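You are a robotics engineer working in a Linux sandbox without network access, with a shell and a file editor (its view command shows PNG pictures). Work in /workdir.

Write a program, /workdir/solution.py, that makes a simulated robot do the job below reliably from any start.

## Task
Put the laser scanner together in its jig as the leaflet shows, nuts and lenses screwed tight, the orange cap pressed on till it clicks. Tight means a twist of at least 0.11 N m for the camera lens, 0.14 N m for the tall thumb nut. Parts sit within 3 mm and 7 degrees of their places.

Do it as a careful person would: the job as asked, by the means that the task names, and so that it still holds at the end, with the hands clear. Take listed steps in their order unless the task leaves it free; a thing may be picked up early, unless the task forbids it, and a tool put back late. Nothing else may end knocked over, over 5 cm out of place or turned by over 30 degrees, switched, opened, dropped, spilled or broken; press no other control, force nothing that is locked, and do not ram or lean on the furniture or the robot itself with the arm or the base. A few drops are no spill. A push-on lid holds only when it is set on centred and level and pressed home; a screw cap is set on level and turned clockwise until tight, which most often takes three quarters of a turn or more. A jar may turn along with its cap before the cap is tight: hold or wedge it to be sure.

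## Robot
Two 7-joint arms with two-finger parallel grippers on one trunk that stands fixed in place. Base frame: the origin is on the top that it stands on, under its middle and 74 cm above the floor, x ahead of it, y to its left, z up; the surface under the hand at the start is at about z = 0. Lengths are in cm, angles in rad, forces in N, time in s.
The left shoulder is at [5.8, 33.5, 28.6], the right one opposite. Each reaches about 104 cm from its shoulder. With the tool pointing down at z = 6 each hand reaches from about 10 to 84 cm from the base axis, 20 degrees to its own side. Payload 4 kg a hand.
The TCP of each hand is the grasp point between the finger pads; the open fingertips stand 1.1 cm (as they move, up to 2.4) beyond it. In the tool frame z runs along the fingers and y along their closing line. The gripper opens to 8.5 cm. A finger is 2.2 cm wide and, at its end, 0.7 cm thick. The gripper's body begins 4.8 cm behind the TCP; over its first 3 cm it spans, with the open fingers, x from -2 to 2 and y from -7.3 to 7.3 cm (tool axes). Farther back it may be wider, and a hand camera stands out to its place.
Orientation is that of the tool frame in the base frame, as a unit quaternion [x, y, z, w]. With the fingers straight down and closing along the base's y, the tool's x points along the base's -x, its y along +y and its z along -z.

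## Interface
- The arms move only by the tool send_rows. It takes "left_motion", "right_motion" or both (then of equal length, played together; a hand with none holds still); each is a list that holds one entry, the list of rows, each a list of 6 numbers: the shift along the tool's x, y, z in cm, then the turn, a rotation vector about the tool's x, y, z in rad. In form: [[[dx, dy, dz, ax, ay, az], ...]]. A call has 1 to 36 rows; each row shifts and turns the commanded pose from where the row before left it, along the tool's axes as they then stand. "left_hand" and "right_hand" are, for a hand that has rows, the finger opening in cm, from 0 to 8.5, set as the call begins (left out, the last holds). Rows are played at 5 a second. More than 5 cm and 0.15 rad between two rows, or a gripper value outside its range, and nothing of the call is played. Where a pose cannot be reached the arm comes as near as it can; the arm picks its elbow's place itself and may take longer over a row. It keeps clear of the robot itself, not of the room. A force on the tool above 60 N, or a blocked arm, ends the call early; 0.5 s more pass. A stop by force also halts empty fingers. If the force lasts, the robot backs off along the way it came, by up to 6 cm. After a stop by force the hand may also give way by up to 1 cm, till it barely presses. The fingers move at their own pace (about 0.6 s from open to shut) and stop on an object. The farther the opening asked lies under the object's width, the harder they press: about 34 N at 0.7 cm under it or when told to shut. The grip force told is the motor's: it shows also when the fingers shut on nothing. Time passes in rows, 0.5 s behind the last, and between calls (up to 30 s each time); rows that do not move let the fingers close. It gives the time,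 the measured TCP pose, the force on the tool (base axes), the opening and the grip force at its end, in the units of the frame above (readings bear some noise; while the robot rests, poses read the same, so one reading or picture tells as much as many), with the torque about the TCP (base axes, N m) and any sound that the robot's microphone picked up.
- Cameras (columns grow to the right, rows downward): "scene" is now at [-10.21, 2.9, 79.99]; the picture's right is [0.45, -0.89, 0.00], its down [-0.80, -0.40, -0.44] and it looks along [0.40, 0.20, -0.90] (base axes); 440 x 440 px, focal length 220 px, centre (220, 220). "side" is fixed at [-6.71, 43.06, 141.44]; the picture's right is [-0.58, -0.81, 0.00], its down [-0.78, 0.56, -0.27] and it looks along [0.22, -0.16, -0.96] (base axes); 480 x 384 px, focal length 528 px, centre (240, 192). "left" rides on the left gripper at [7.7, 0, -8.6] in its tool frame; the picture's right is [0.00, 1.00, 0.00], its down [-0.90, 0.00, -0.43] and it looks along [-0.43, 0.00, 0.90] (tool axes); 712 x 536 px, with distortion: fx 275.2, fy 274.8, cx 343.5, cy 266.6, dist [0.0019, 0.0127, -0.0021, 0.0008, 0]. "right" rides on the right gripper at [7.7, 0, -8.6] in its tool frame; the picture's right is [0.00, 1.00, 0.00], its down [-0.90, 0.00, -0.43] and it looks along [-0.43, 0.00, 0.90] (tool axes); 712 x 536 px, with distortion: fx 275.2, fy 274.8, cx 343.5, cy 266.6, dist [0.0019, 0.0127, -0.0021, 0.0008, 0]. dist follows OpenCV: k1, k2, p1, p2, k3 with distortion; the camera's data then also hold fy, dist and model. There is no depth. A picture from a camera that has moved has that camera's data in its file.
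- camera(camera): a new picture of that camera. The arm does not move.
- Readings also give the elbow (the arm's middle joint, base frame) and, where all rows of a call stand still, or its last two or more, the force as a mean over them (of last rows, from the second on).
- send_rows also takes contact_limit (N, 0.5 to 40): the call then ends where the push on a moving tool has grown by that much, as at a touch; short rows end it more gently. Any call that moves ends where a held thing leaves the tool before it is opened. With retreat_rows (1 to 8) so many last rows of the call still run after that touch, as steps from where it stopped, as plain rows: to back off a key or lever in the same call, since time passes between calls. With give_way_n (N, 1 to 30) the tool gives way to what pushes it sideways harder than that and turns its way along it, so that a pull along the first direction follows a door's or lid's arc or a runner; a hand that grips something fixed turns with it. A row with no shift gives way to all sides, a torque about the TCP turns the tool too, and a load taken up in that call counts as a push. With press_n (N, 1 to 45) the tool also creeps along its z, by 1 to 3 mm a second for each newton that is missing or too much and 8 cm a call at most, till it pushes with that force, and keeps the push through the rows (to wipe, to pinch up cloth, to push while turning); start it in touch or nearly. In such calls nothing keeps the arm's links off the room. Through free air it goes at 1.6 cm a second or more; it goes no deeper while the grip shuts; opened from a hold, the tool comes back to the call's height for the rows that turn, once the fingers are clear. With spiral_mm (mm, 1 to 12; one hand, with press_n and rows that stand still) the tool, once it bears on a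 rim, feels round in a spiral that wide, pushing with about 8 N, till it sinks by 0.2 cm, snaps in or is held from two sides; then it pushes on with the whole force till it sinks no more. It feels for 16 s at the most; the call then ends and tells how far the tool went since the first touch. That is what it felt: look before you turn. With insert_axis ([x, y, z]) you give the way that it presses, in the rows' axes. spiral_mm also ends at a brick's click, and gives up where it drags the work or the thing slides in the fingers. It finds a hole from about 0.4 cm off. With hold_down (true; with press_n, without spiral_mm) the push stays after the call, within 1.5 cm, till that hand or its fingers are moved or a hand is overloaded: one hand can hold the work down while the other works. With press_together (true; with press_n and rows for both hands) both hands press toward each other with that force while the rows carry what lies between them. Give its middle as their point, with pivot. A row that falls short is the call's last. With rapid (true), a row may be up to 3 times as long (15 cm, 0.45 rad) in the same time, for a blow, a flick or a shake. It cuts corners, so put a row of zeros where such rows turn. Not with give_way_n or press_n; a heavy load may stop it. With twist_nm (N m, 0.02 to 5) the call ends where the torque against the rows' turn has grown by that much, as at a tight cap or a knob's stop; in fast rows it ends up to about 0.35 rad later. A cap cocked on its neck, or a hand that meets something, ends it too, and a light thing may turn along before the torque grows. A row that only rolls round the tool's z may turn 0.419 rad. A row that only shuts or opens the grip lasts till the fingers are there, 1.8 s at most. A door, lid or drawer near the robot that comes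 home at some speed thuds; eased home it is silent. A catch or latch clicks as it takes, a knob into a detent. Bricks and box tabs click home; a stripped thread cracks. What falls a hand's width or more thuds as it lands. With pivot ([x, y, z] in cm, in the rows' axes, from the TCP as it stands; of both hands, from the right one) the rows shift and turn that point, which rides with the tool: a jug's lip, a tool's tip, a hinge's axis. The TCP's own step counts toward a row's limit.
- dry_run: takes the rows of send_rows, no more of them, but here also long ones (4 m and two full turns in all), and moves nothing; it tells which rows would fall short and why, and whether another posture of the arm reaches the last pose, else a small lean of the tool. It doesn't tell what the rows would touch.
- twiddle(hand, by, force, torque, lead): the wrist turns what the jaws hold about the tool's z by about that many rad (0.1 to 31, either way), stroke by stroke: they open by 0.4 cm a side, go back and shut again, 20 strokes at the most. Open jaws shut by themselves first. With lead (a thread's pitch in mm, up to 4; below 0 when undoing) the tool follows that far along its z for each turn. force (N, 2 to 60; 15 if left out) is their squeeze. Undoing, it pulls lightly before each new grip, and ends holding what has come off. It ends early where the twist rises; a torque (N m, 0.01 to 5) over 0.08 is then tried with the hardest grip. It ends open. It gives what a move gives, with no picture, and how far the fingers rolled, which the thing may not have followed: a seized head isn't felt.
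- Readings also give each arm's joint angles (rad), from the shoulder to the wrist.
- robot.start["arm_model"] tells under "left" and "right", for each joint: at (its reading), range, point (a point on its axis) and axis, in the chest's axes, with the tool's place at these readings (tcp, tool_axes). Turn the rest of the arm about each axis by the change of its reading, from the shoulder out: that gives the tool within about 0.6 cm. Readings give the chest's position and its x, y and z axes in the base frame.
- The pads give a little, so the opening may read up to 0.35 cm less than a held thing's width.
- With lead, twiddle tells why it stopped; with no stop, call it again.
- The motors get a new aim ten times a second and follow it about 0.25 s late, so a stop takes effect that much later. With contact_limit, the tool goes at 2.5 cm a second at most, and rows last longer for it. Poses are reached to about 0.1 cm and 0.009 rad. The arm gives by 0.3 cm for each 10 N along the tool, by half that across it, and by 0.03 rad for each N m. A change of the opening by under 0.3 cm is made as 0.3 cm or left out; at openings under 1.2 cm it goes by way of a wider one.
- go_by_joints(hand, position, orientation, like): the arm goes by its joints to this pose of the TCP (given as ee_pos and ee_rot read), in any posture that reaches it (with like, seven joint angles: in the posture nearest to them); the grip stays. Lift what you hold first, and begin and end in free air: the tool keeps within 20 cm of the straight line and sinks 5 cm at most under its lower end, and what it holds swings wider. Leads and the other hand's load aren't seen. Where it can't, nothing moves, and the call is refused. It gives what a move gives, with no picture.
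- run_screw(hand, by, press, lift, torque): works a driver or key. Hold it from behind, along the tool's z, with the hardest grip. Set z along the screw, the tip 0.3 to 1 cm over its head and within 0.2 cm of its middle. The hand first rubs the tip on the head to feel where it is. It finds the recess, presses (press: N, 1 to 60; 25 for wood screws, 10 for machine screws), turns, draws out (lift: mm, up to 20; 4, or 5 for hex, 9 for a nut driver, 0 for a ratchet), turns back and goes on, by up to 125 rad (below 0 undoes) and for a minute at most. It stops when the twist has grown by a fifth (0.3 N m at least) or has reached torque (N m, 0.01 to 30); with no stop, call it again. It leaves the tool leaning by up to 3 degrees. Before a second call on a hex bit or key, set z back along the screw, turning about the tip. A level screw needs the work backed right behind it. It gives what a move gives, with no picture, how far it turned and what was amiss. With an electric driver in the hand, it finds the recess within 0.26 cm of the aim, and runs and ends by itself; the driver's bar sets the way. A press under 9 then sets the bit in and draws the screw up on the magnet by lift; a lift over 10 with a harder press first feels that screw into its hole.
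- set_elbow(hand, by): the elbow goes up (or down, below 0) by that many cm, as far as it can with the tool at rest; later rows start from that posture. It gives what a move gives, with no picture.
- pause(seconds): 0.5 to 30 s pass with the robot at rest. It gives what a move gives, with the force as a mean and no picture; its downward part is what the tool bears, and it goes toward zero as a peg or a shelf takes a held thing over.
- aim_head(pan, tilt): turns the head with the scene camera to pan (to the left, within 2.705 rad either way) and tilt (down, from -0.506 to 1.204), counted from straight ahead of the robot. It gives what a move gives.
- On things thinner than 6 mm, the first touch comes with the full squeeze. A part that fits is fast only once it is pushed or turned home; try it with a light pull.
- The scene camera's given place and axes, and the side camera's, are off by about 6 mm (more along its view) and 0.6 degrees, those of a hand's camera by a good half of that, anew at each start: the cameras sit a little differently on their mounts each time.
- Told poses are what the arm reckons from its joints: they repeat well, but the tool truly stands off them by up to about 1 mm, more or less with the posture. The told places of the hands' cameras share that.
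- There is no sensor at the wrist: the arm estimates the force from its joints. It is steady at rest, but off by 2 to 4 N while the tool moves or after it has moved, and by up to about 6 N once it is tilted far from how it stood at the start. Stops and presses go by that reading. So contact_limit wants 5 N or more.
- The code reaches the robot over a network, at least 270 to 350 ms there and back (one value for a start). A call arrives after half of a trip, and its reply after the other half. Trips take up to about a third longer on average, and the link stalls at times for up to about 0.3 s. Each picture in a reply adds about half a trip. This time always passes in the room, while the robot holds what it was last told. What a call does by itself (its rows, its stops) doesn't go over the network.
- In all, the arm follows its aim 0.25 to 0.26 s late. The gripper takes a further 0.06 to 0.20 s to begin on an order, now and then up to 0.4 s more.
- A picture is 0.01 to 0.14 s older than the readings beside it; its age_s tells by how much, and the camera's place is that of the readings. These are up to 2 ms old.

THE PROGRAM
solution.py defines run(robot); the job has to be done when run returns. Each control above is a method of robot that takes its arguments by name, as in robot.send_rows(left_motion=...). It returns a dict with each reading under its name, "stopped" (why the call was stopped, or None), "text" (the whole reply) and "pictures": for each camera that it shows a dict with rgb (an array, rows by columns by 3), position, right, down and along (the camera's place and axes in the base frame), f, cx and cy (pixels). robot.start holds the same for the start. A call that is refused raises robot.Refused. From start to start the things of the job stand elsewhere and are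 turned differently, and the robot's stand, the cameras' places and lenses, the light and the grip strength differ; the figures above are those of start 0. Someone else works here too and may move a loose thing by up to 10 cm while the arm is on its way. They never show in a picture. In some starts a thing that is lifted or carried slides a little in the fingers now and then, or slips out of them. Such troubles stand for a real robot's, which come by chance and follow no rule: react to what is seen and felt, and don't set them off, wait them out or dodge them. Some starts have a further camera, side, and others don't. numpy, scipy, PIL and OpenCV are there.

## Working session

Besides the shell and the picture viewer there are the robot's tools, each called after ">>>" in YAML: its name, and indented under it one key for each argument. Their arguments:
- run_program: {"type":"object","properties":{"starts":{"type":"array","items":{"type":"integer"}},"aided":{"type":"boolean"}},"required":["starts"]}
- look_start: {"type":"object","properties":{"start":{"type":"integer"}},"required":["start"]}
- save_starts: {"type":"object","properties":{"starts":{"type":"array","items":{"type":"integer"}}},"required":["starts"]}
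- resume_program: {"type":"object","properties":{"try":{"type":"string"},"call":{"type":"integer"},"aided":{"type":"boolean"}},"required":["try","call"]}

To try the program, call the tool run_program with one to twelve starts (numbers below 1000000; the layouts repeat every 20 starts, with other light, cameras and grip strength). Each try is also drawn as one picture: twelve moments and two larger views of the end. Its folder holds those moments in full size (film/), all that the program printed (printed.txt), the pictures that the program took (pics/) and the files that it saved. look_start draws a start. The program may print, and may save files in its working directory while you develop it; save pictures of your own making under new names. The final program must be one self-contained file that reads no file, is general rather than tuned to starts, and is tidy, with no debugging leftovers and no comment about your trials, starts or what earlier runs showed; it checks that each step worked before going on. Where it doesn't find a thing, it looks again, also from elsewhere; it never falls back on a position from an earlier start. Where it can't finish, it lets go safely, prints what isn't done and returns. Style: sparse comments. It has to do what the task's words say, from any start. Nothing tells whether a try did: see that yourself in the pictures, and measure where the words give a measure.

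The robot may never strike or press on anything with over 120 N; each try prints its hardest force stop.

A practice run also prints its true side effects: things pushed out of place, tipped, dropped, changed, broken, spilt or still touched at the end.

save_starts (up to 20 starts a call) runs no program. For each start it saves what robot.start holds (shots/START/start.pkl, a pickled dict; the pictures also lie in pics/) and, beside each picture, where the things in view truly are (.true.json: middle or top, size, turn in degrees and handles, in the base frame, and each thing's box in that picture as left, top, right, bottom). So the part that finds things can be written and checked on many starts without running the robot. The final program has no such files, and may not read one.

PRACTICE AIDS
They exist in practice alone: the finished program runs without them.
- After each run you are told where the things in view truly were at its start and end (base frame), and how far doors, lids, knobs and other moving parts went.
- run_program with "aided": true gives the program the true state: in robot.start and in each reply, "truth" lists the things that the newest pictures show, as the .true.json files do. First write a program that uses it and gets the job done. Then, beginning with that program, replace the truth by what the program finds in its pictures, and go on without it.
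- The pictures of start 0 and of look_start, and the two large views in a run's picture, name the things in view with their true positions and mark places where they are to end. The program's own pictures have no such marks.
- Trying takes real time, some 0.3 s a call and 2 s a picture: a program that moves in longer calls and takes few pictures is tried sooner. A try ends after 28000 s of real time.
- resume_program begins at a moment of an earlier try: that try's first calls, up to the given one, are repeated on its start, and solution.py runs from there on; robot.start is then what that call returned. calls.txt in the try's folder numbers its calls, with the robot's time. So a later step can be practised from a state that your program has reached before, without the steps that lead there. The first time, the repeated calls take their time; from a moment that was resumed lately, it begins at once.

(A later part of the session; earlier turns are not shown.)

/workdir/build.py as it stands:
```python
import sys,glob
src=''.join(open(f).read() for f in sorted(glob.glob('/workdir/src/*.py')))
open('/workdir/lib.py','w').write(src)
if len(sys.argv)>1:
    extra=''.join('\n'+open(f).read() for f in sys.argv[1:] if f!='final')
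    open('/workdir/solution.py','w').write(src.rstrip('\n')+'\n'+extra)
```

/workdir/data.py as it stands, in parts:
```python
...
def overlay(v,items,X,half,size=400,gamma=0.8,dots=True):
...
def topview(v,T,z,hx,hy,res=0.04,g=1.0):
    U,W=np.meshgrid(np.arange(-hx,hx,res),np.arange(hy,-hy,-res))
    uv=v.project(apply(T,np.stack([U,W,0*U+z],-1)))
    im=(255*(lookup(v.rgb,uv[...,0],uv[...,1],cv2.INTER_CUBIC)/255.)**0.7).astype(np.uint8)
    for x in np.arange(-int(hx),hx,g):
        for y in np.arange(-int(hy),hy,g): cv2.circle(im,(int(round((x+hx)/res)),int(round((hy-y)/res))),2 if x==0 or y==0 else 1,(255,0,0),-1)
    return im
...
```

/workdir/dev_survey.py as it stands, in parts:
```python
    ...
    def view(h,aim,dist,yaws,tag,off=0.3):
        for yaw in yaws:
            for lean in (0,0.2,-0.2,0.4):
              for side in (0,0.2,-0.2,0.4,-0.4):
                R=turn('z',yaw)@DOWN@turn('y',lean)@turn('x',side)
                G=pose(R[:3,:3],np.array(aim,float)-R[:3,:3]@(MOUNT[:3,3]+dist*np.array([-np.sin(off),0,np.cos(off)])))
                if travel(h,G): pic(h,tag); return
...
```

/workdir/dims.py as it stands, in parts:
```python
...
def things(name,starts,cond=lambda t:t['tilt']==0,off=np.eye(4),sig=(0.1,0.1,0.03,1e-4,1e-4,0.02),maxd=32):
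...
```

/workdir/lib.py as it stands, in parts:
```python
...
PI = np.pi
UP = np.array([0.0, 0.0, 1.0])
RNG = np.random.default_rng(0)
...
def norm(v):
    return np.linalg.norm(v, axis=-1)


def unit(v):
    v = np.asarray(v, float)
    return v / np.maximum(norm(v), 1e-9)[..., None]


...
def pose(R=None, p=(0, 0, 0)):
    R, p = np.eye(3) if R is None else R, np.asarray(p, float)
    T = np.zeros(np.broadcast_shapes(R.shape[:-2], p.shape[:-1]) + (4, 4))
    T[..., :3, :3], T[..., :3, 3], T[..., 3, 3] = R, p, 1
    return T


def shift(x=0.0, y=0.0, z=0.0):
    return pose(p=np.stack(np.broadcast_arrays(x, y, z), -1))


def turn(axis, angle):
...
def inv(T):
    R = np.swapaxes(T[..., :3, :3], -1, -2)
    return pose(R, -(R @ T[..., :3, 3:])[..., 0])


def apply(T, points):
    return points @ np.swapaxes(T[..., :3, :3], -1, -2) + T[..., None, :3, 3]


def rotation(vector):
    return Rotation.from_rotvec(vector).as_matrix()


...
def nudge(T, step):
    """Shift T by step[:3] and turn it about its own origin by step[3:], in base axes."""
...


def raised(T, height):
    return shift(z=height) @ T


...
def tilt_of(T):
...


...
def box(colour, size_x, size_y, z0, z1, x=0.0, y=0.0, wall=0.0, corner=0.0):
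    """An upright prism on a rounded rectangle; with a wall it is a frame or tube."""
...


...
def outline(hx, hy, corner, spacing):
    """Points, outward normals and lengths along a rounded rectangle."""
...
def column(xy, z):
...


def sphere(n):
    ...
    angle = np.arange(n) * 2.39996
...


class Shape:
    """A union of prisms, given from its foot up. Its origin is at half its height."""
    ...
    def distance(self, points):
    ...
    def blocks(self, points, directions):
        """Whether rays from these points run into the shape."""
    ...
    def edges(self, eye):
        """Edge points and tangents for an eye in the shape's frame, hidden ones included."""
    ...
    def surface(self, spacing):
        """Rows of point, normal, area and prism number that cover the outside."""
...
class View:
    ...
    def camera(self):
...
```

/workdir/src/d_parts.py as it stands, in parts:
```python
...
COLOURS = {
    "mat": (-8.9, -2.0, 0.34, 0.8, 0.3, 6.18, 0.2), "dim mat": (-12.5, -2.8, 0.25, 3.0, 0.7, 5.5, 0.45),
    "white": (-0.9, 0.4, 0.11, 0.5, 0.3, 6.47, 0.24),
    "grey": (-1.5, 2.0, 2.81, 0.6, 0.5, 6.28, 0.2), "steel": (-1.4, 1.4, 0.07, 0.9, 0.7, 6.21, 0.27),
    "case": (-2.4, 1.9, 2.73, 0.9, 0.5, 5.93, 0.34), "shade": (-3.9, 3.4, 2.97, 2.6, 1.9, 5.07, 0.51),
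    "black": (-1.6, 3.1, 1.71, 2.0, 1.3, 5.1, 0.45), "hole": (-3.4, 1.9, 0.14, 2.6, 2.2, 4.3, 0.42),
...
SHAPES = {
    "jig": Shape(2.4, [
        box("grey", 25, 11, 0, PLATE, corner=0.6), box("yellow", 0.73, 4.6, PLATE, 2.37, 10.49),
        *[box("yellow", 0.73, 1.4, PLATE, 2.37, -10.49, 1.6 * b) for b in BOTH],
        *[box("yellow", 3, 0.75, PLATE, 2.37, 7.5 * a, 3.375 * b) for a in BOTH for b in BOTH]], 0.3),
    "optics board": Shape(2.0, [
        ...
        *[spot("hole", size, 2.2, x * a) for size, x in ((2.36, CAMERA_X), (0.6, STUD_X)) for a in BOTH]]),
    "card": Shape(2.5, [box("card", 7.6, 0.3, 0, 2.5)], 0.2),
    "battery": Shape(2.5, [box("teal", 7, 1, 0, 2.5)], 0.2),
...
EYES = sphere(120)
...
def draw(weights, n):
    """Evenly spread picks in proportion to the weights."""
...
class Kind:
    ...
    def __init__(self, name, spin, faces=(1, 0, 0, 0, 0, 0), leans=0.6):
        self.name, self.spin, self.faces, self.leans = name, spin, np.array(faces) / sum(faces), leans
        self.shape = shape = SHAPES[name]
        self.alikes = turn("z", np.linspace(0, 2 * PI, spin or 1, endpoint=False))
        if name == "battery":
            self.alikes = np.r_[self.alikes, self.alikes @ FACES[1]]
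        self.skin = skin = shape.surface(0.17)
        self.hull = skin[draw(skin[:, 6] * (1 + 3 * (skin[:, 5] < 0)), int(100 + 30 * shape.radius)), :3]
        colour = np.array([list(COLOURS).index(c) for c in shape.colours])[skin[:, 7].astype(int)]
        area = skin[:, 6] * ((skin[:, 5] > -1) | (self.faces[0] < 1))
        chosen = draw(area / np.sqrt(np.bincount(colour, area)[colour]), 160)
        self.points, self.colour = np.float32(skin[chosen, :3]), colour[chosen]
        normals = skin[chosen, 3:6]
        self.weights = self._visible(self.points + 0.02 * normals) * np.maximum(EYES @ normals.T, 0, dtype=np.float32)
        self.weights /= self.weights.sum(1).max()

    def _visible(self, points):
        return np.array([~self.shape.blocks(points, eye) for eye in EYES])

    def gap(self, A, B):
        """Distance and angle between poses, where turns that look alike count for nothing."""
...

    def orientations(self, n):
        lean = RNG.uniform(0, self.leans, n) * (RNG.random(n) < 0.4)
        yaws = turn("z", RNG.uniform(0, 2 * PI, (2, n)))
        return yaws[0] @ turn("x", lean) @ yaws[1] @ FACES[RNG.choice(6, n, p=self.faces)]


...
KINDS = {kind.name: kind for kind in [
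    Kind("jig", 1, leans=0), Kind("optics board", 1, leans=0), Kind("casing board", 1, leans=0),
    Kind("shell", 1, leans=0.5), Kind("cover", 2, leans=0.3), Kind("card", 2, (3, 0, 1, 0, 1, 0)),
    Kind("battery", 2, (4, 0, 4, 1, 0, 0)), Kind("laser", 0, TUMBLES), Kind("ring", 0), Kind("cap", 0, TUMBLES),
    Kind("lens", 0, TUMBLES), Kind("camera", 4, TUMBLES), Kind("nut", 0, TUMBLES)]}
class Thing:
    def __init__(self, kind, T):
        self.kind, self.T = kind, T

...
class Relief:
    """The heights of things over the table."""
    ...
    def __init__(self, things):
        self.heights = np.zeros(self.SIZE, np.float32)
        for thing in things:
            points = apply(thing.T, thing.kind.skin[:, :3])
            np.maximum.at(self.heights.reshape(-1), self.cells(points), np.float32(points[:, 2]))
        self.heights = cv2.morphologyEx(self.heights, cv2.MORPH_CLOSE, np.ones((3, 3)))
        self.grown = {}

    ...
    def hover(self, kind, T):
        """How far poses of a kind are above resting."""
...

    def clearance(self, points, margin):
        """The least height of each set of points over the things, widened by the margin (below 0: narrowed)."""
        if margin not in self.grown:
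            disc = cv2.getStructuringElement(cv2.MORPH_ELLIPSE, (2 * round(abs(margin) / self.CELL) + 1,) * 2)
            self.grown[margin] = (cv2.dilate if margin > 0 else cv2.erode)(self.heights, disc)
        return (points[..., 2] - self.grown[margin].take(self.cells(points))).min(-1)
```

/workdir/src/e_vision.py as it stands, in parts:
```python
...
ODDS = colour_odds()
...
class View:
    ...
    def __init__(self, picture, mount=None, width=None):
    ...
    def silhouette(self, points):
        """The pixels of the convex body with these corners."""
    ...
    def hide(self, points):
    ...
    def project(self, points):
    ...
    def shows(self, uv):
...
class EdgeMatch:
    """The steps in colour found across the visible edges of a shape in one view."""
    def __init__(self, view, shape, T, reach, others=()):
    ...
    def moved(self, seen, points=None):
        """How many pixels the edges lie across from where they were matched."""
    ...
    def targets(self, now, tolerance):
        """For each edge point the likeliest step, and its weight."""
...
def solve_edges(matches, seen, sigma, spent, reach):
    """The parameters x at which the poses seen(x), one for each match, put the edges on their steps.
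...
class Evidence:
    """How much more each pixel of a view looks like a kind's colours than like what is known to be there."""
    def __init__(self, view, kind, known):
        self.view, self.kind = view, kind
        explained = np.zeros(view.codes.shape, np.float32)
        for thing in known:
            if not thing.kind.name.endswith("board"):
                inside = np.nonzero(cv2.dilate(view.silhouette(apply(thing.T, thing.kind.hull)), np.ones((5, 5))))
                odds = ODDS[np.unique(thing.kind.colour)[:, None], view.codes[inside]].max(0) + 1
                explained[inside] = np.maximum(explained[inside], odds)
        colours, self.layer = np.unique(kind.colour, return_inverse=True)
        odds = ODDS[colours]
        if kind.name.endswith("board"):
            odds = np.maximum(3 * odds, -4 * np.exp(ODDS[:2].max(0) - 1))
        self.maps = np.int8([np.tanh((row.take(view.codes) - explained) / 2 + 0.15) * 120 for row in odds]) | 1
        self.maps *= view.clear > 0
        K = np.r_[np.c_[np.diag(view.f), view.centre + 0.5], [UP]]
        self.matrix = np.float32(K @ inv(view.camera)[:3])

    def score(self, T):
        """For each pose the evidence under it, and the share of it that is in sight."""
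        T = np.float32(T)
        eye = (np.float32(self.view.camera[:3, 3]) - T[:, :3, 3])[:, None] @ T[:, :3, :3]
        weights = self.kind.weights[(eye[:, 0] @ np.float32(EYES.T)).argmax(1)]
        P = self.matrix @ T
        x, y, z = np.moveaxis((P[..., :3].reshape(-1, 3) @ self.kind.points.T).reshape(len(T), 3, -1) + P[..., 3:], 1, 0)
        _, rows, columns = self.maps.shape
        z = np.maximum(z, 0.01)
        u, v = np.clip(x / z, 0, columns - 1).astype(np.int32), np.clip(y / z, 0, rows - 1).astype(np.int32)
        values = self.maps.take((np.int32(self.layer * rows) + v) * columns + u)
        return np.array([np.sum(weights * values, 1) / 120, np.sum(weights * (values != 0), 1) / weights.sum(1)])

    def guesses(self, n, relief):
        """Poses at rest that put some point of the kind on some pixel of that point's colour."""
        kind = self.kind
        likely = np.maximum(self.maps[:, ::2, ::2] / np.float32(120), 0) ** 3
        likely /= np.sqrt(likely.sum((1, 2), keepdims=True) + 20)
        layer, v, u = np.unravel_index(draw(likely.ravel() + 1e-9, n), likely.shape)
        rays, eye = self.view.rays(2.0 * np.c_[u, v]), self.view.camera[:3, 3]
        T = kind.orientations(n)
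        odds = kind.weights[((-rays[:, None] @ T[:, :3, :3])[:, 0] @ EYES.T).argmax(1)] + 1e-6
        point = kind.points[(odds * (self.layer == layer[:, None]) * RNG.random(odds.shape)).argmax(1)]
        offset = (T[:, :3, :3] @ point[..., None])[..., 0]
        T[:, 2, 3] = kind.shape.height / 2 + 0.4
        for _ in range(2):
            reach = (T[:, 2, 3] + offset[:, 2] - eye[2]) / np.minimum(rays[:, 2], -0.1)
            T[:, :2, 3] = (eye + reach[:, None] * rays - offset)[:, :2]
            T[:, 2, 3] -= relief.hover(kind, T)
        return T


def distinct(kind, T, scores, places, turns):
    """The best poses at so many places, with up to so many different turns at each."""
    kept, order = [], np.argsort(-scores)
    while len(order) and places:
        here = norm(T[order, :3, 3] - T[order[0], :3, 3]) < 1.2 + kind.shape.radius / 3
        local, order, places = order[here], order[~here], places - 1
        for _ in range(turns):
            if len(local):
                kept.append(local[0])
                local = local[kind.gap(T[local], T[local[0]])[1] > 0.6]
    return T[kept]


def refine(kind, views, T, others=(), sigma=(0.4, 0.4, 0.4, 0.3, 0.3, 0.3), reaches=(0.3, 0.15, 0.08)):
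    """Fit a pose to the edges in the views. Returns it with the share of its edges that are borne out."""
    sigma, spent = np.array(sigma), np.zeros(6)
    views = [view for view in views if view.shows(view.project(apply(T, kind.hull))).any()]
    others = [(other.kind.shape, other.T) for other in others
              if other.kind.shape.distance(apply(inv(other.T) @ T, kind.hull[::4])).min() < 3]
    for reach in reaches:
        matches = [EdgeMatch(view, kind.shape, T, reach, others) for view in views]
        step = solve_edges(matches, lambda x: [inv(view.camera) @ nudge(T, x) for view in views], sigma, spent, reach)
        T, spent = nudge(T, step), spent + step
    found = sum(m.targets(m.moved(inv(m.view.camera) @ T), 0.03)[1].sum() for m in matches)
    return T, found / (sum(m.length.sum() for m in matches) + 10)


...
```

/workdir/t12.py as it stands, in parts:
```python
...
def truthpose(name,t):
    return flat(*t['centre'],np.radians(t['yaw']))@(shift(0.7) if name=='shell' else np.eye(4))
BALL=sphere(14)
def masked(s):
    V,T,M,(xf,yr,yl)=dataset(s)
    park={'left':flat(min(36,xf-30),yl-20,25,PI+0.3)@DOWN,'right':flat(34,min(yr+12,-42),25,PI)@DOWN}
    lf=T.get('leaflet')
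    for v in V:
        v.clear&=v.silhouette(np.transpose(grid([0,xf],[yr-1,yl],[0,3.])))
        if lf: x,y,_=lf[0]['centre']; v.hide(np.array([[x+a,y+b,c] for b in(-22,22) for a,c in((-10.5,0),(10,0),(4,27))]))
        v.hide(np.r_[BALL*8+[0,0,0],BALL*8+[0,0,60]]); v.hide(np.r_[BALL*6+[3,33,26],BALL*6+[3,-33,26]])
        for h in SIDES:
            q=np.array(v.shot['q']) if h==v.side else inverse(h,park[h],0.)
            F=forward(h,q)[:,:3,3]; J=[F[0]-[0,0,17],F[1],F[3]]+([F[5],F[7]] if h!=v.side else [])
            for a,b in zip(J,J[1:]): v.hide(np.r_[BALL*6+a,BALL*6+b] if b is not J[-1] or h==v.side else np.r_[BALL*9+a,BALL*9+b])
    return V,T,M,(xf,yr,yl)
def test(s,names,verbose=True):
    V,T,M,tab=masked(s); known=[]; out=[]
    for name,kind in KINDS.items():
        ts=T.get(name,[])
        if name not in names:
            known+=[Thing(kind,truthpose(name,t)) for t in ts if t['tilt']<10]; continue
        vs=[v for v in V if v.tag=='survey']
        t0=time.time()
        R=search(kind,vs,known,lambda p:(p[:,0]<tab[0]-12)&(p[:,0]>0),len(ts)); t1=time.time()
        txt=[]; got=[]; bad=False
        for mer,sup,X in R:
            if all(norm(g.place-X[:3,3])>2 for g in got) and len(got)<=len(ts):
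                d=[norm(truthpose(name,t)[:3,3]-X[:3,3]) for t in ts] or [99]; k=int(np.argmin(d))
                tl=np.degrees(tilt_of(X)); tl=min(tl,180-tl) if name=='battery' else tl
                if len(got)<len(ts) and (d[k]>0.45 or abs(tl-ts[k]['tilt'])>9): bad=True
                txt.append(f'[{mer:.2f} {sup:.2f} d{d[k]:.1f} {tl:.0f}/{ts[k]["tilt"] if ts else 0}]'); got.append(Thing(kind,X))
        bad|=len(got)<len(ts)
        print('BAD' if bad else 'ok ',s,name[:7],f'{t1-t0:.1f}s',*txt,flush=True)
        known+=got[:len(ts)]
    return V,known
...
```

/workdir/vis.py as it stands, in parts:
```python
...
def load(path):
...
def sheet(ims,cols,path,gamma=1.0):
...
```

View /workdir/v/a.png

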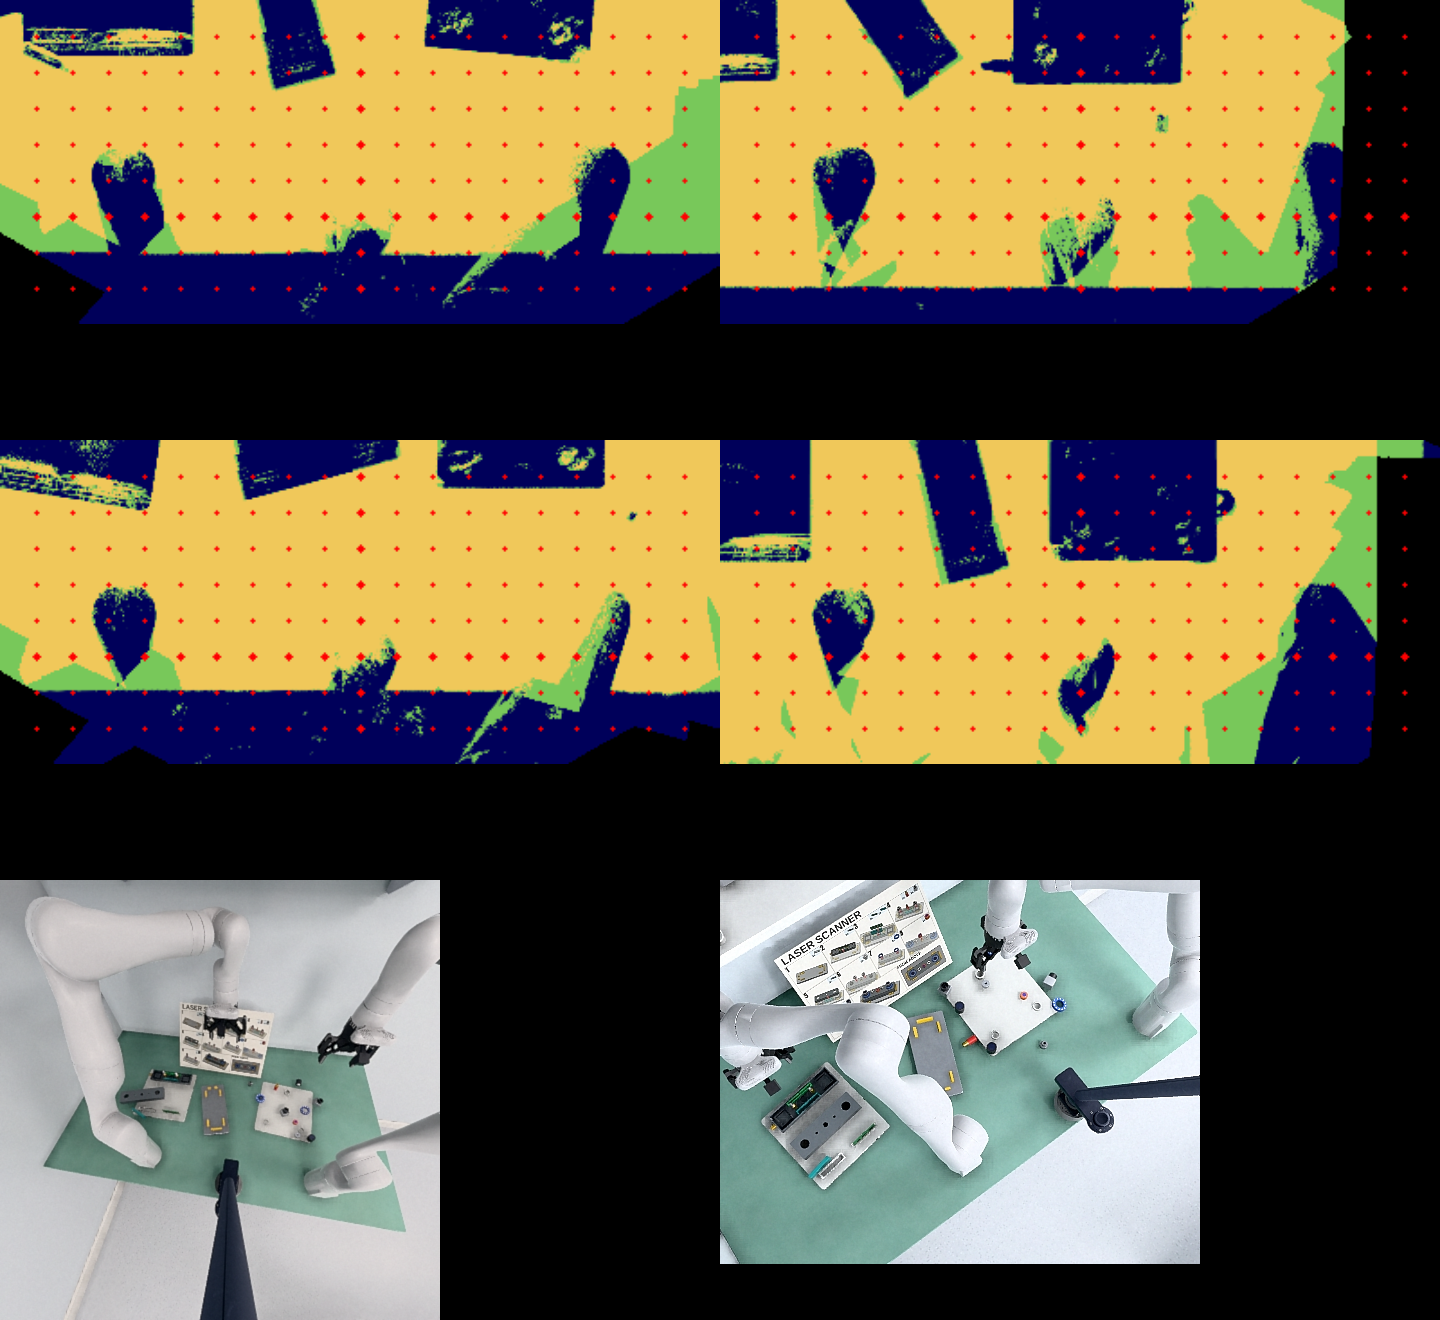

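```bash
cd /workdir
python - <<'EOF'
s=open('src/d_parts.py').read()
s=s.replace('''    def orientations(self, n):''','''    def levelled(self, T):
        """Poses turned the short way onto their nearest face."""
        R = T[:, :3, :3]
        up = R[:, 2]
        face = np.eye(3)[np.abs(up).argmax(1)] * np.sign(up)
        if not self.spin:
            face = np.where(np.abs(up[:, 2:]) > 0.7, UP * np.sign(up), unit(up * [1, 1, 0]))
        axis = np.cross(face, up)
        return pose(R @ rotation(unit(axis) * np.arcsin(np.minimum(norm(axis), 1))[:, None]), T[:, :3, 3])

    def orientations(self, n):''')
s=s.replace('''    def clearance(self, points, margin):''','''    def rested(self, kind, T):
        return raised(T, -self.hover(kind, T))

    def clearance(self, points, margin):''')
open('src/d_parts.py','w').write(s)
s=open('src/e_vision.py').read()
s=s.replace("            T[:, 2, 3] -= relief.hover(kind, T)\n","            T = relief.rested(kind, T)\n")
i=s.index("def refine(")
s=s[:i]+'''FREE, LEVEL = np.array([0.4, 0.4, 0.4, 0.3, 0.3, 0.3]), np.array([0.5, 0.5, 0.005, 1e-4, 1e-4, 0.3])


def refine(kind, views, T, others=(), sigma=FREE, reaches=(0.35, 0.18, 0.08)):
    """Fit a pose to the edges in the views. Returns it with the share of its edges that are borne out."""
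    spent = np.zeros(6)
    views = [view for view in views if view.shows(view.project(apply(T, kind.hull))).any()]
    others = [(other.kind.shape, other.T) for other in others
              if other.kind.shape.distance(apply(inv(other.T) @ T, kind.hull[::4])).min() < 3]
    for reach in reaches:
        matches = [EdgeMatch(view, kind.shape, T, reach, others) for view in views]
        step = solve_edges(matches, lambda x: [inv(view.camera) @ nudge(T, x) for view in views], sigma, spent, reach)
        T, spent = nudge(T, step), spent + step
    found = sum(m.targets(m.moved(inv(m.view.camera) @ T), 0.03)[1].sum() for m in matches)
    return T, found / (sum(m.length.sum() for m in matches) + 10)


def search(kind, views, known, allowed, count):
    """Look for a kind by its colours, then by its edges. Returns candidates with their merits."""
    relief, evidence = Relief(known), [Evidence(view, kind, known) for view in views]

    def score(T):
        total, sight = sum(e.score(T) for e in evidence)
        afloat = np.maximum(np.abs(relief.hover(kind, T)) - 0.25, 0)
        return total / (sight + 1) - 0.3 * afloat - 10 * ~allowed(T[:, :3, 3])

    T, size = np.concatenate([e.guesses(8000 // len(views), relief) for e in evidence]), kind.shape.radius
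    scores = score(T)
    for stage, reach in enumerate(np.geomspace(0.3 + size / 6, 0.08, 14)):
        T = distinct(kind, T, scores, count + max(20 - 3 * stage, 3), 6)
        spread = reach * np.array([1, 1, 0.4, *[min(1 / size, 2 / kind.shape.height) * (kind.leans > 0)] * 2, 1 / size])
        steps = RNG.normal(size=(min(1500 // len(T), 60), len(T), 6)) * spread
        steps *= RNG.random(steps.shape) < 0.6
        steps[0] = 0
        tries = nudge(np.tile(T, (len(steps), 1, 1)), steps.reshape(-1, 6))
        tries[1::5] = relief.rested(kind, kind.levelled(tries[1::5]))
        scores = score(tries).reshape(len(steps), -1)
        T, scores = tries[scores.argmax(0) * len(T) + np.arange(len(T))], scores.max(0)
    good = scores > 0.25 * scores.max()
    starts = distinct(kind, T[good], scores[good], count + 2, 4 if kind.leans else 1)
    if not kind.leans:
        starts = np.concatenate([starts @ turn("z", k * PI / 2) for k in range(4)])
    found = []
    for start in starts:
        fits = [(*refine(kind, views, start, known), 1.0)] if kind.leans else []
        start = fits[0][0] if fits else start
        level = relief.rested(kind, kind.levelled(start[None]))[0]
        if gap(level, start)[1] < 0.4:
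            fits.append((*refine(kind, views, level, known, LEVEL, (0.35, 0.18, 0.08) if fits else (1.2, 0.5, 0.15)), 1.06))
        found += [Thing(kind, T, max(score(T[None])[0], 0) ** 0.5 * support * bonus) for T, support, bonus in fits]
    return found


def overlap(a, b):
    return min(p.kind.shape.distance(apply(inv(p.T) @ q.T, 0.9 * q.kind.hull)).min() for p, q in ((a, b), (b, a))) < -0.1


def find(names, views, known, allowed, least=0.17):
    """Find the named things, letting them vie for the places."""
    candidates = [thing for name in dict.fromkeys(names)
                  for thing in search(KINDS[name], views, known, allowed, names.count(name))]
    found, names = [], list(names)
    for thing in sorted(candidates, key=lambda thing: -thing.merit):
        if thing.merit > least and thing.kind.name in names and not any(
                overlap(thing, other) or norm(thing.place - other.place) < 1.8 for other in found):
            found.append(thing)
            names.remove(thing.kind.name)
    return found
'''
open('src/e_vision.py','w').write(s)
s=open('src/d_parts.py').read()
s=s.replace('''    def __init__(self, kind, T):
        self.kind, self.T = kind, T''','''    def __init__(self, kind, T, merit=1.0):
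        self.kind, self.T, self.merit = kind, T, merit''')
open('src/d_parts.py','w').write(s)
s=open('t12.py').read()
s=s.replace("v.hide(np.r_[BALL*8+[0,0,0],BALL*8+[0,0,60]]); v.hide(np.r_[BALL*6+[3,33,26],BALL*6+[3,-33,26]])","v.hide(np.r_[BALL*7.5+[-1,0,0],BALL*9+[-8,0,60]])").replace("F[0]-[0,0,17]","F[0]-[0,0,28]").replace("BALL*6+a,BALL*6+b","BALL*6.5+a,BALL*6.5+b").replace("sphere(14)","sphere(30)")
i=s.index('def test')
s=s[:i]+'''GROUPS=[['jig'],['optics board'],['casing board'],['shell','cover'],['card','battery'],['laser','ring','ring','cap','lens','lens','camera','camera','nut','nut']]
def report(s,things,T,names,dmax=1.0,amax=25):
    txt=[]; names=list(names)
    for th in things:
        name=th.kind.name; ts=T[name]; names.remove(name)
        d=[norm(truthpose(name,t)[:3,3]-th.place) for t in ts]; k=int(np.argmin(d))
        tl=np.degrees(tilt_of(th.T)); tl=min(tl,180-tl) if name=='battery' else tl
        a=np.degrees(th.kind.gap(th.T,truthpose(name,ts[k]))[1]) if ts[k]['tilt']==0 else abs(tl-ts[k]['tilt'])
        bad=d[k]>dmax or a>amax
        if bad or th.merit<0.25: txt.append(f'{"BAD " if bad else ""}[{name} {th.merit:.2f} d{d[k]:.1f} a{a:.0f} {tl:.0f}/{ts[k]["tilt"]}]')
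    return txt+[f'MISS {n}' for n in names]
def test(s):
    V,T,M,tab=masked(s); known=[]; t0=time.time()
    vs=[v for v in V if v.tag=='survey']; ok=lambda p:(p[:,0]<tab[0]-12)&(p[:,0]>0)
    for g in GROUPS:
        got=find(g,vs,known,ok,0.12 if 'board' in g[0] else 0.2); known+=got
        rest=list(g); [rest.remove(t.kind.name) for t in got]
        if rest and got: known+=find(rest,vs,known,ok)
    print(s,f'{time.time()-t0:.0f}s',*report(s,known,T,sum(GROUPS,[])),flush=True)
    pickle.dump([(t.kind.name,t.T,t.merit) for t in known],open(f'cache/found{s}.pkl','wb'))
    return V,known
if __name__=='__main__':
    for s in eval(sys.argv[1]): test(s)
'''
open('t12.py','w').write(s)
EOF
python build.py
cat > par.sh <<'EOF'
export OPENBLAS_NUM_THREADS=1; (python $1 "range(0,10)" $2 > o1.txt 2>&1 & python $1 "range(10,20)" $2 > o2.txt 2>&1; wait); cat o1.txt o2.txt
EOF
time bash par.sh t12.py
```

```text
0 14s BAD [card 0.22 d0.8 a180 180/0]
1 14s BAD [card 0.30 d0.7 a175 174/0]
2 14s [card 0.23 d0.6 a5 5/0] BAD [camera 0.31 d0.1 a28 0/0]
3 13s [battery 0.24 d0.6 a1 0/0] [lens 0.23 d0.2 a2 88/90]
4 17s MISS casing board MISS lens
5 17s
6 14s [card 0.23 d0.4 a2 2/0] BAD [nut 0.20 d20.4 a0 0/0] MISS lens
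7 14s BAD [casing board 0.15 d1.5 a5 0/0] BAD [card 0.22 d0.6 a178 178/0] [battery 0.21 d0.4 a12 0/12]
8 15s [shell 0.22 d0.4 a8 8/16]
9 16s BAD [card 0.19 d0.8 a180 180/0]
10 15s [card 0.21 d0.8 a0 0/0]
11 15s [card 0.23 d0.8 a0 0/0]
12 15s [card 0.19 d0.9 a4 0/0] BAD [camera 0.27 d0.3 a39 3/0] [lens 0.20 d0.2 a0 90/90]
13 15s BAD [casing board 0.20 d5.3 a180 0/0]
14 14s BAD [casing board 0.23 d1.5 a90 0/0]
15 15s BAD [jig 0.35 d0.1 a180 0/0] [card 0.23 d0.5 a5 4/0]
16 14s [shell 0.20 d0.4 a9 9/18] [card 0.20 d0.8 a0 0/0] BAD [camera 0.31 d0.0 a27 0/0]
17 14s BAD [optics board 0.33 d55.6 a179 0/0] BAD [casing board 0.25 d55.5 a1 0/0] BAD [camera 0.34 d0.1 a37 0/0]
18 14s
19 13s BAD [jig 0.41 d0.1 a180 0/0] [casing board 0.23 d0.4 a1 0/0] [nut 0.22 d0.1 a0 90/90]
real	2m41.600s
user	5m8.380s
sys	0m5.490s
```

```bash
cd /workdir && cat > t14.py <<'EOF'
from dims import *
prs=things('card',range(0,20),maxd=30)
L=[(abs(apply(inv(p.T),v.camera[None,:3,3])[0,1])/norm(v.camera[:3,3]-p.T[:3,3])**2,i,k) for i,p in enumerate(prs) for k,v in enumerate(p.views)]
L.sort(reverse=True); ims=[]
for _,i,k in L[:8]:
    p=prs[i]; v=p.views[k]; sg=np.sign(apply(inv(p.T),v.camera[None,:3,3])[0,1]); print(p.s,sg,_)
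    ims.append(topview(v,p.T@shift(0,0.15*sg,0)@turn('x',PI/2),0,4.6,1.8,0.0135,0.5))
vis.sheet(ims,2,'v/a.png')
EOF
python t14.py
```

```text
10 1.0 0.040866604518093326
2 1.0 0.032408634383548296
7 1.0 0.03167393138987092
5 1.0 0.027796844409389322
6 1.0 0.026952536370390353
1 1.0 0.02576010400830889
2 1.0 0.025640749508046793
6 1.0 0.02541489583586737
```

View /workdir/v/a.png

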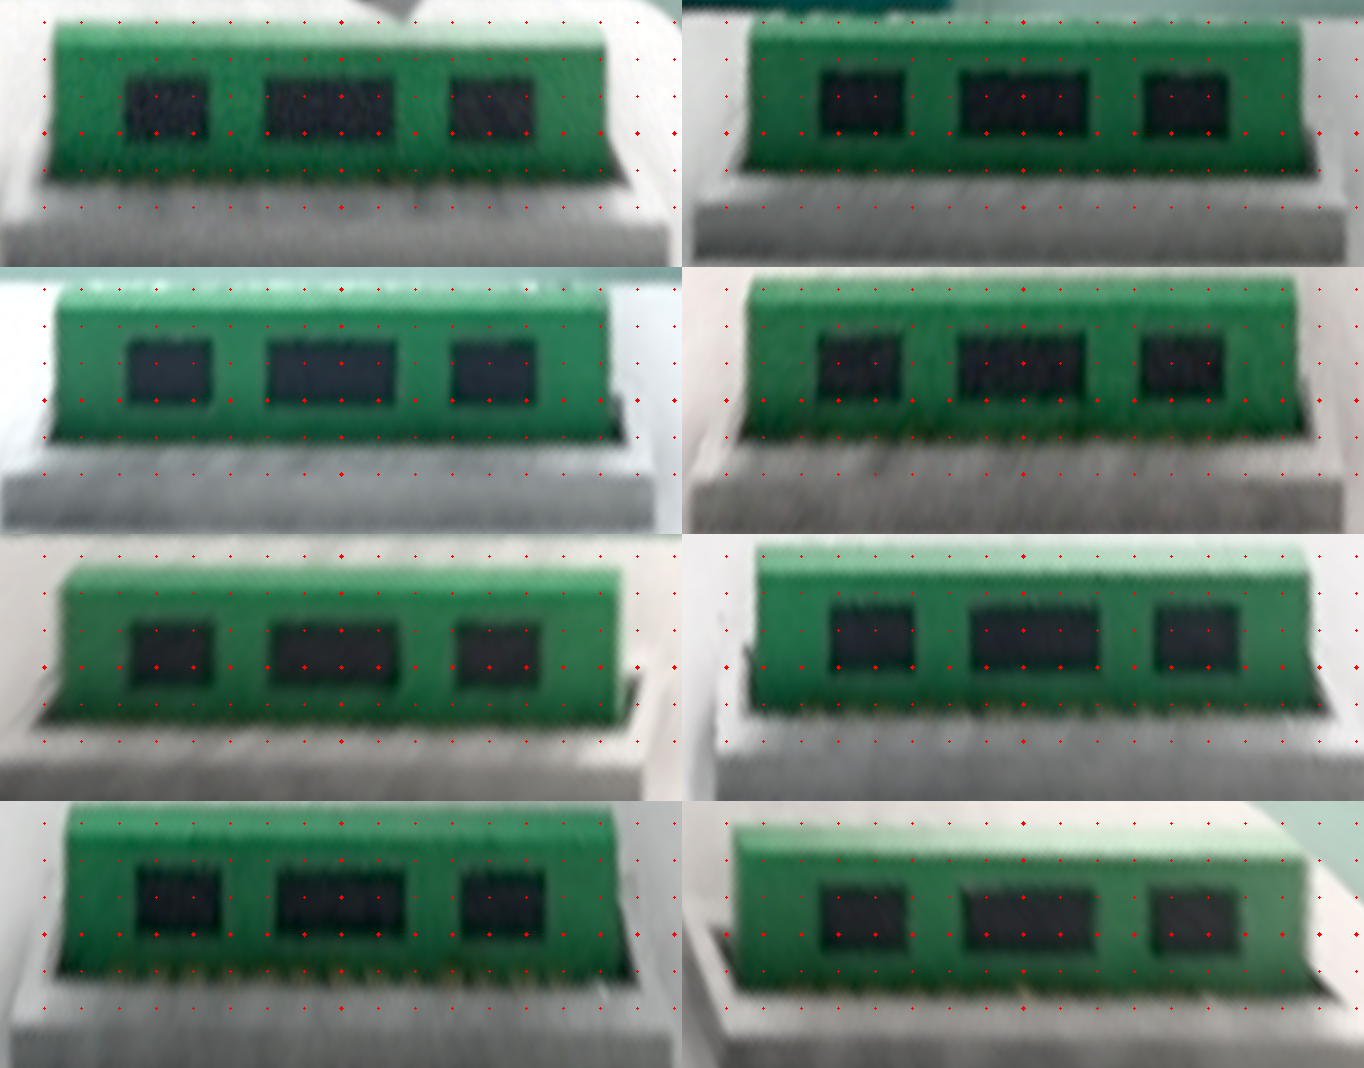

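```bash
cd /workdir && python - <<'EOF'
s=open('src/d_parts.py').read()
s=s.replace('''"card": Shape(2.5, [box("card", 7.6, 0.3, 0, 2.5)], 0.2),''','''"card": Shape(2.5, [box("card", 7.6, 0.3, 0, 2.5),
                        *[box("black", size, 0.32, 1.2, 2.05, x) for size, x in ((1.15, -2.2), (1.75, 0), (1.15, 2.2))]], 0.2),''')
s=s.replace('''        self.heights = cv2.morphologyEx(self.heights, cv2.MORPH_CLOSE, np.ones((3, 3)))
''','')
s=s.replace('''        chosen = draw(area / np.sqrt(np.bincount(colour, area)[colour]), 160)
        self.points, self.colour = np.float32(skin[chosen, :3]), colour[chosen]
        normals = skin[chosen, 3:6]
''','''        chosen = draw(area / np.sqrt(np.bincount(colour, area)[colour]), 360)
        points, self.colour, normals = skin[chosen, :3], colour[chosen], skin[chosen, 3:6]
        if not leans:
            halo = column(outline(*shape.high[:2] + 0.8, 0, 0.7)[0], shape.low[2])
            points, normals = np.r_[points, halo], np.r_[normals, np.tile(UP, (len(halo), 1))]
            self.colour = np.r_[self.colour, np.zeros(len(halo), int)]
        self.points = np.float32(points)
''').replace("self.weights = self._visible(self.points + 0.02 * normals) * np.maximum(EYES @ normals.T, 0, dtype=np.float32)",
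"self.weights = np.float32([~shape.blocks(points + 0.02 * normals, eye) * np.maximum(normals @ eye, 0) for eye in EYES])").replace('''    def _visible(self, points):
        return np.array([~self.shape.blocks(points, eye) for eye in EYES])

''','').replace("skin = shape.surface(0.17)","skin = shape.surface(0.15)")
open('src/d_parts.py','w').write(s)
s=open('src/e_vision.py').read()
a=s.index("        explained = np.zeros"); b=s.index("        K = np.r_[np.c_[np.diag(view.f), view.centre + 0.5]")
s=s[:a]+'''        explained = np.zeros(view.codes.shape, np.float32)
        for thing in known:
            if not thing.kind.name.endswith("board"):
                inside = np.nonzero(cv2.dilate(view.silhouette(apply(thing.T, thing.kind.hull)), np.ones((5, 5))))
                odds = ODDS[list(set(thing.kind.colour) - {0})][:, view.codes[inside]].max(0) + 1
                explained[inside] = np.maximum(explained[inside], odds)
        colours, self.layer = np.unique(kind.colour, return_inverse=True)
        mat = ODDS[:2].max(0)
        odds = [2 * mat if c == 0 else np.maximum(3 * ODDS[c], -2 * np.exp(mat)) if kind.name.endswith("board") else ODDS[c]
                for c in colours]
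        self.maps = np.int8([np.tanh((row.take(view.codes) - explained) / 2 + 0.15) * 120 for row in odds]) | 1
        self.maps *= (view.clear > 0) & ((explained == 0) | bool(kind.leans))
'''+s[b:]
s=s.replace('''    def score(self, T):
        """For each''','''    def score(self, T, every=1):
        """For each''').replace("weights = self.kind.weights[(eye[:, 0] @ np.float32(EYES.T)).argmax(1)]","weights = self.kind.weights[(eye[:, 0] @ np.float32(EYES.T)).argmax(1), ::every]").replace("@ self.kind.points.T).reshape(len(T), 3, -1) + P","@ self.kind.points[::every].T).reshape(len(T), 3, -1) + P").replace("np.int32(self.layer * rows)","np.int32(self.layer[::every] * rows)").replace("np.sum(weights * values, 1) / 120, np.sum(weights * (values != 0), 1) / weights.sum(1)]","np.sum(weights * values, 1) * every / 120, np.sum(weights * (values != 0), 1) / (weights.sum(1) + 1e-6)]")
s=s.replace("likely = np.maximum(self.maps[:, ::2, ::2] / np.float32(120), 0) ** 3\n","likely = np.maximum(self.maps[:, ::2, ::2] / np.float32(120), 0) ** 3\n        likely[0] *= kind.colour.min() > 0\n")
s=s.replace('''    def score(T):
        total, sight = sum(e.score(T) for e in evidence)
        afloat = np.maximum(np.abs(relief.hover(kind, T)) - 0.25, 0)
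''','''    def score(T, every=1):
        total, sight = sum(e.score(T, every) for e in evidence)
        height = relief.hover(kind, T)
        afloat = np.maximum(np.maximum(-height, height - unknown) - 0.25, 0)
''').replace("    scores = score(T)\n","    scores = score(T, 4)\n").replace("scores = score(tries).reshape","scores = score(tries, 3 if stage < 8 else 1).reshape")
s=s.replace("    relief, evidence = Relief(known), [Evidence(view, kind, known) for view in views]\n","""    relief, evidence = Relief(known if kind.leans else []), [Evidence(view, kind, known) for view in views]
    unknown = 1.6 * (kind.leans and not any(thing.kind.name.endswith("board") for thing in known))
""")
s=s.replace("[1] > 0.6]","[1] > 0.4]").replace("4 if kind.leans else 1","5 if kind.leans else 1")
s=s.replace("        if gap(level, start)[1] < 0.4:","        if gap(level, start)[1] < 0.4 and not unknown:")
open('src/e_vision.py','w').write(s)
s=open('t12.py').read()
s=s.replace("GROUPS=[['jig'],['optics board'],['casing board'],['shell','cover'],","GROUPS=[['jig','shell','cover'],['optics board','casing board'],")
open('t12.py','w').write(s)
EOF
python build.py; time bash par.sh t12.py
```

```text
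0 17s MISS card
1 16s BAD [shell 0.22 d1.3 a2 2/4] [card 0.23 d0.6 a6 6/0]
2 17s [card 0.21 d0.2 a1 1/0] BAD [camera 0.29 d0.1 a28 0/0] [camera 0.24 d0.2 a14 8/22]
3 17s [card 0.22 d0.4 a9 7/0] MISS lens
4 18s [lens 0.17 d0.3 a2 88/90] MISS card
5 17s MISS card
6 14s [card 0.23 d0.6 a4 4/0] [lens 0.23 d0.2 a1 89/90]
7 15s [card 0.21 d0.2 a0 0/0]
8 19s BAD [card 0.21 d0.8 a179 178/0] BAD [lens 0.20 d0.4 a90 180/90]
9 18s [card 0.18 d0.6 a8 8/0] BAD [nut 0.21 d13.5 a149 31/180] MISS lens
10 20s MISS card
11 19s
12 19s [lens 0.22 d0.2 a0 90/90] MISS card
13 15s [card 0.23 d0.1 a2 2/0] BAD [camera 0.28 d0.3 a28 9/0]
14 15s [card 0.23 d0.2 a1 0/0] BAD [nut 0.31 d20.2 a0 0/0] MISS camera
15 17s [card 0.18 d0.6 a7 6/0]
16 15s MISS card
17 15s [card 0.18 d0.5 a7 6/0] BAD [lens 0.21 d0.9 a49 41/90]
18 14s BAD [battery 0.30 d0.5 a80 80/0] [card 0.19 d0.9 a7 7/0]
19 16s MISS card MISS nut
real	3m0.488s
user	5m48.714s
sys	0m6.355s
```

```bash
cd /workdir && cat > t13.py <<'EOF'
from t12 import *
ims=[]
for s,name in eval(sys.argv[1]):
    V,T,M,tab=masked(s); kind=KINDS[name]
    F=[Thing(KINDS[n],X,m) for n,X,m in pickle.load(open(f'cache/found{s}.pkl','rb'))]
    known=[f for f in F if f.kind.shape.radius>8]
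    t=max(T[name],key=lambda t:min([norm(f.place-t['centre'])+f.kind.gap(f.T,truthpose(name,t))[1]*(t['tilt']==0)+abs(tilt_of(f.T)-np.radians(t['tilt'])) for f in F if f.kind is kind] or [9])); print(s,t)
    c=np.array(t['centre']); vs=[v for v in V if v.tag=='survey' and v.shows(v.project(c[None]))[0]]
    R=search(kind,[v for v in V if v.tag=='survey'],known,lambda p:norm(p-c)<3,1); R.sort(key=lambda r:-r.merit); print([(round(r.merit,2),round(np.degrees(tilt_of(r.T))),round(norm(r.place-c),1)) for r in R[:5]])
    vs.sort(key=lambda v:norm(v.camera[:3,3]-c)); row=[]
    for v in vs[:4]:
        row.append(overlay(v,[(kind.shape,R[0].T)],c,4,180,1))
        e=Evidence(v,kind,known); m=np.float32(e.maps); rgb=v.rgb; v.rgb=np.uint8(127+np.stack([m[k%len(m)] for k in range(3)],-1)); row.append(overlay(v,[],c,4,180,1)); v.rgb=rgb
    ims+=row+[0*row[0]]*(8-len(row))
vis.sheet(ims,8,'v/a.png')
EOF
python t13.py "[(3,'lens'),(9,'lens'),(9,'nut'),(14,'camera'),(19,'nut'),(18,'battery'),(2,'camera')]"
```

```text
3 {'name': 'camera lens', 'centre': [21.1, -37.3, 1.4], 'size': [2.8, 2.8, 3.3], 'yaw': 144.0, 'tilt': 90, 'foot_top_z': [-0.4, 3.1]}
[(np.float64(0.2), 89, np.float64(0.2)), (np.float64(0.19), 90, np.float64(0.2)), (np.float64(0.15), 168, np.float64(0.9)), (np.float64(0.13), 180, np.float64(0.7)), (np.float64(0.07), 116, np.float64(0.6))]
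9 {'name': 'camera lens', 'centre': [28.7, -18.4, 1.4], 'size': [2.8, 2.8, 3.3], 'yaw': 8.0, 'tilt': 90, 'foot_top_z': [-0.4, 3.3]}
[(np.float64(0.19), 90, np.float64(0.1)), (np.float64(0.18), 93, np.float64(0.1)), (np.float64(0.16), 180, np.float64(0.5)), (np.float64(0.16), 173, np.float64(0.5)), (np.float64(0.13), 0, np.float64(0.6))]
9 {'name': 'tall thumb nut', 'centre': [41.8, -18.2, 1.2], 'size': [2.2, 2.2, 2.3], 'yaw': -68.0, 'tilt': 180, 'foot_top_z': [0.0, 2.3]}
[(np.float64(0.25), 15, np.float64(0.6)), (np.float64(0.23), 0, np.float64(0.2)), (np.float64(0.18), 90, np.float64(0.2)), (np.float64(0.18), 91, np.float64(0.3)), (np.float64(0.17), 68, np.float64(0.8))]
14 {'name': 'camera module', 'centre': [41.1, -35.6, 2.4], 'size': [3.0, 3.0, 4.2], 'yaw': 74.0, 'tilt': 18, 'foot_top_z': [0.0, 4.9]}
[(np.float64(0.39), 18, np.float64(0.1)), (np.float64(0.25), 0, np.float64(0.4)), (np.float64(0.18), 90, np.float64(0.4)), (np.float64(0.18), 165, np.float64(0.4)), (np.float64(0.18), 87, np.float64(0.4))]
19 {'name': 'tall thumb nut', 'centre': [17.9, -21.4, 1.1], 'size': [2.2, 2.2, 2.3], 'yaw': 10.0, 'tilt': 90, 'foot_top_z': [-0.3, 2.4]}
[(np.float64(0.23), 90, np.float64(0.1)), (np.float64(0.22), 92, np.float64(0.1)), (np.float64(0.11), 53, np.float64(0.6)), (np.float64(0.1), 108, np.float64(0.5)), (np.float64(0.09), 10, np.float64(0.2))]
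18 {'name': 'flat battery', 'centre': [24.2, 43.8, 2.1], 'size': [7.0, 1.0, 2.5], 'yaw': -83.0, 'tilt': 0, 'foot_top_z': [0.8, 3.3]}
[(np.float64(0.3), 92, np.float64(0.3)), (np.float64(0.28), 8, np.float64(0.3)), (np.float64(0.28), 90, np.float64(0.4)), (np.float64(0.26), 0, np.float64(0.8)), (np.float64(0.08), 67, np.float64(2.1))]
2 {'name': 'camera module', 'centre': [33.4, -16.8, 2.9], 'size': [3.0, 3.0, 4.2], 'yaw': 22.0, 'tilt': 0, 'foot_top_z': [0.8, 5.0]}
[(np.float64(0.36), 0, np.float64(0.1)), (np.float64(0.34), 5, np.float64(0.2)), (np.float64(0.14), 64, np.float64(0.7)), (np.float64(0.11), 95, np.float64(0.8)), (np.float64(0.11), 180, np.float64(0.5))]
```

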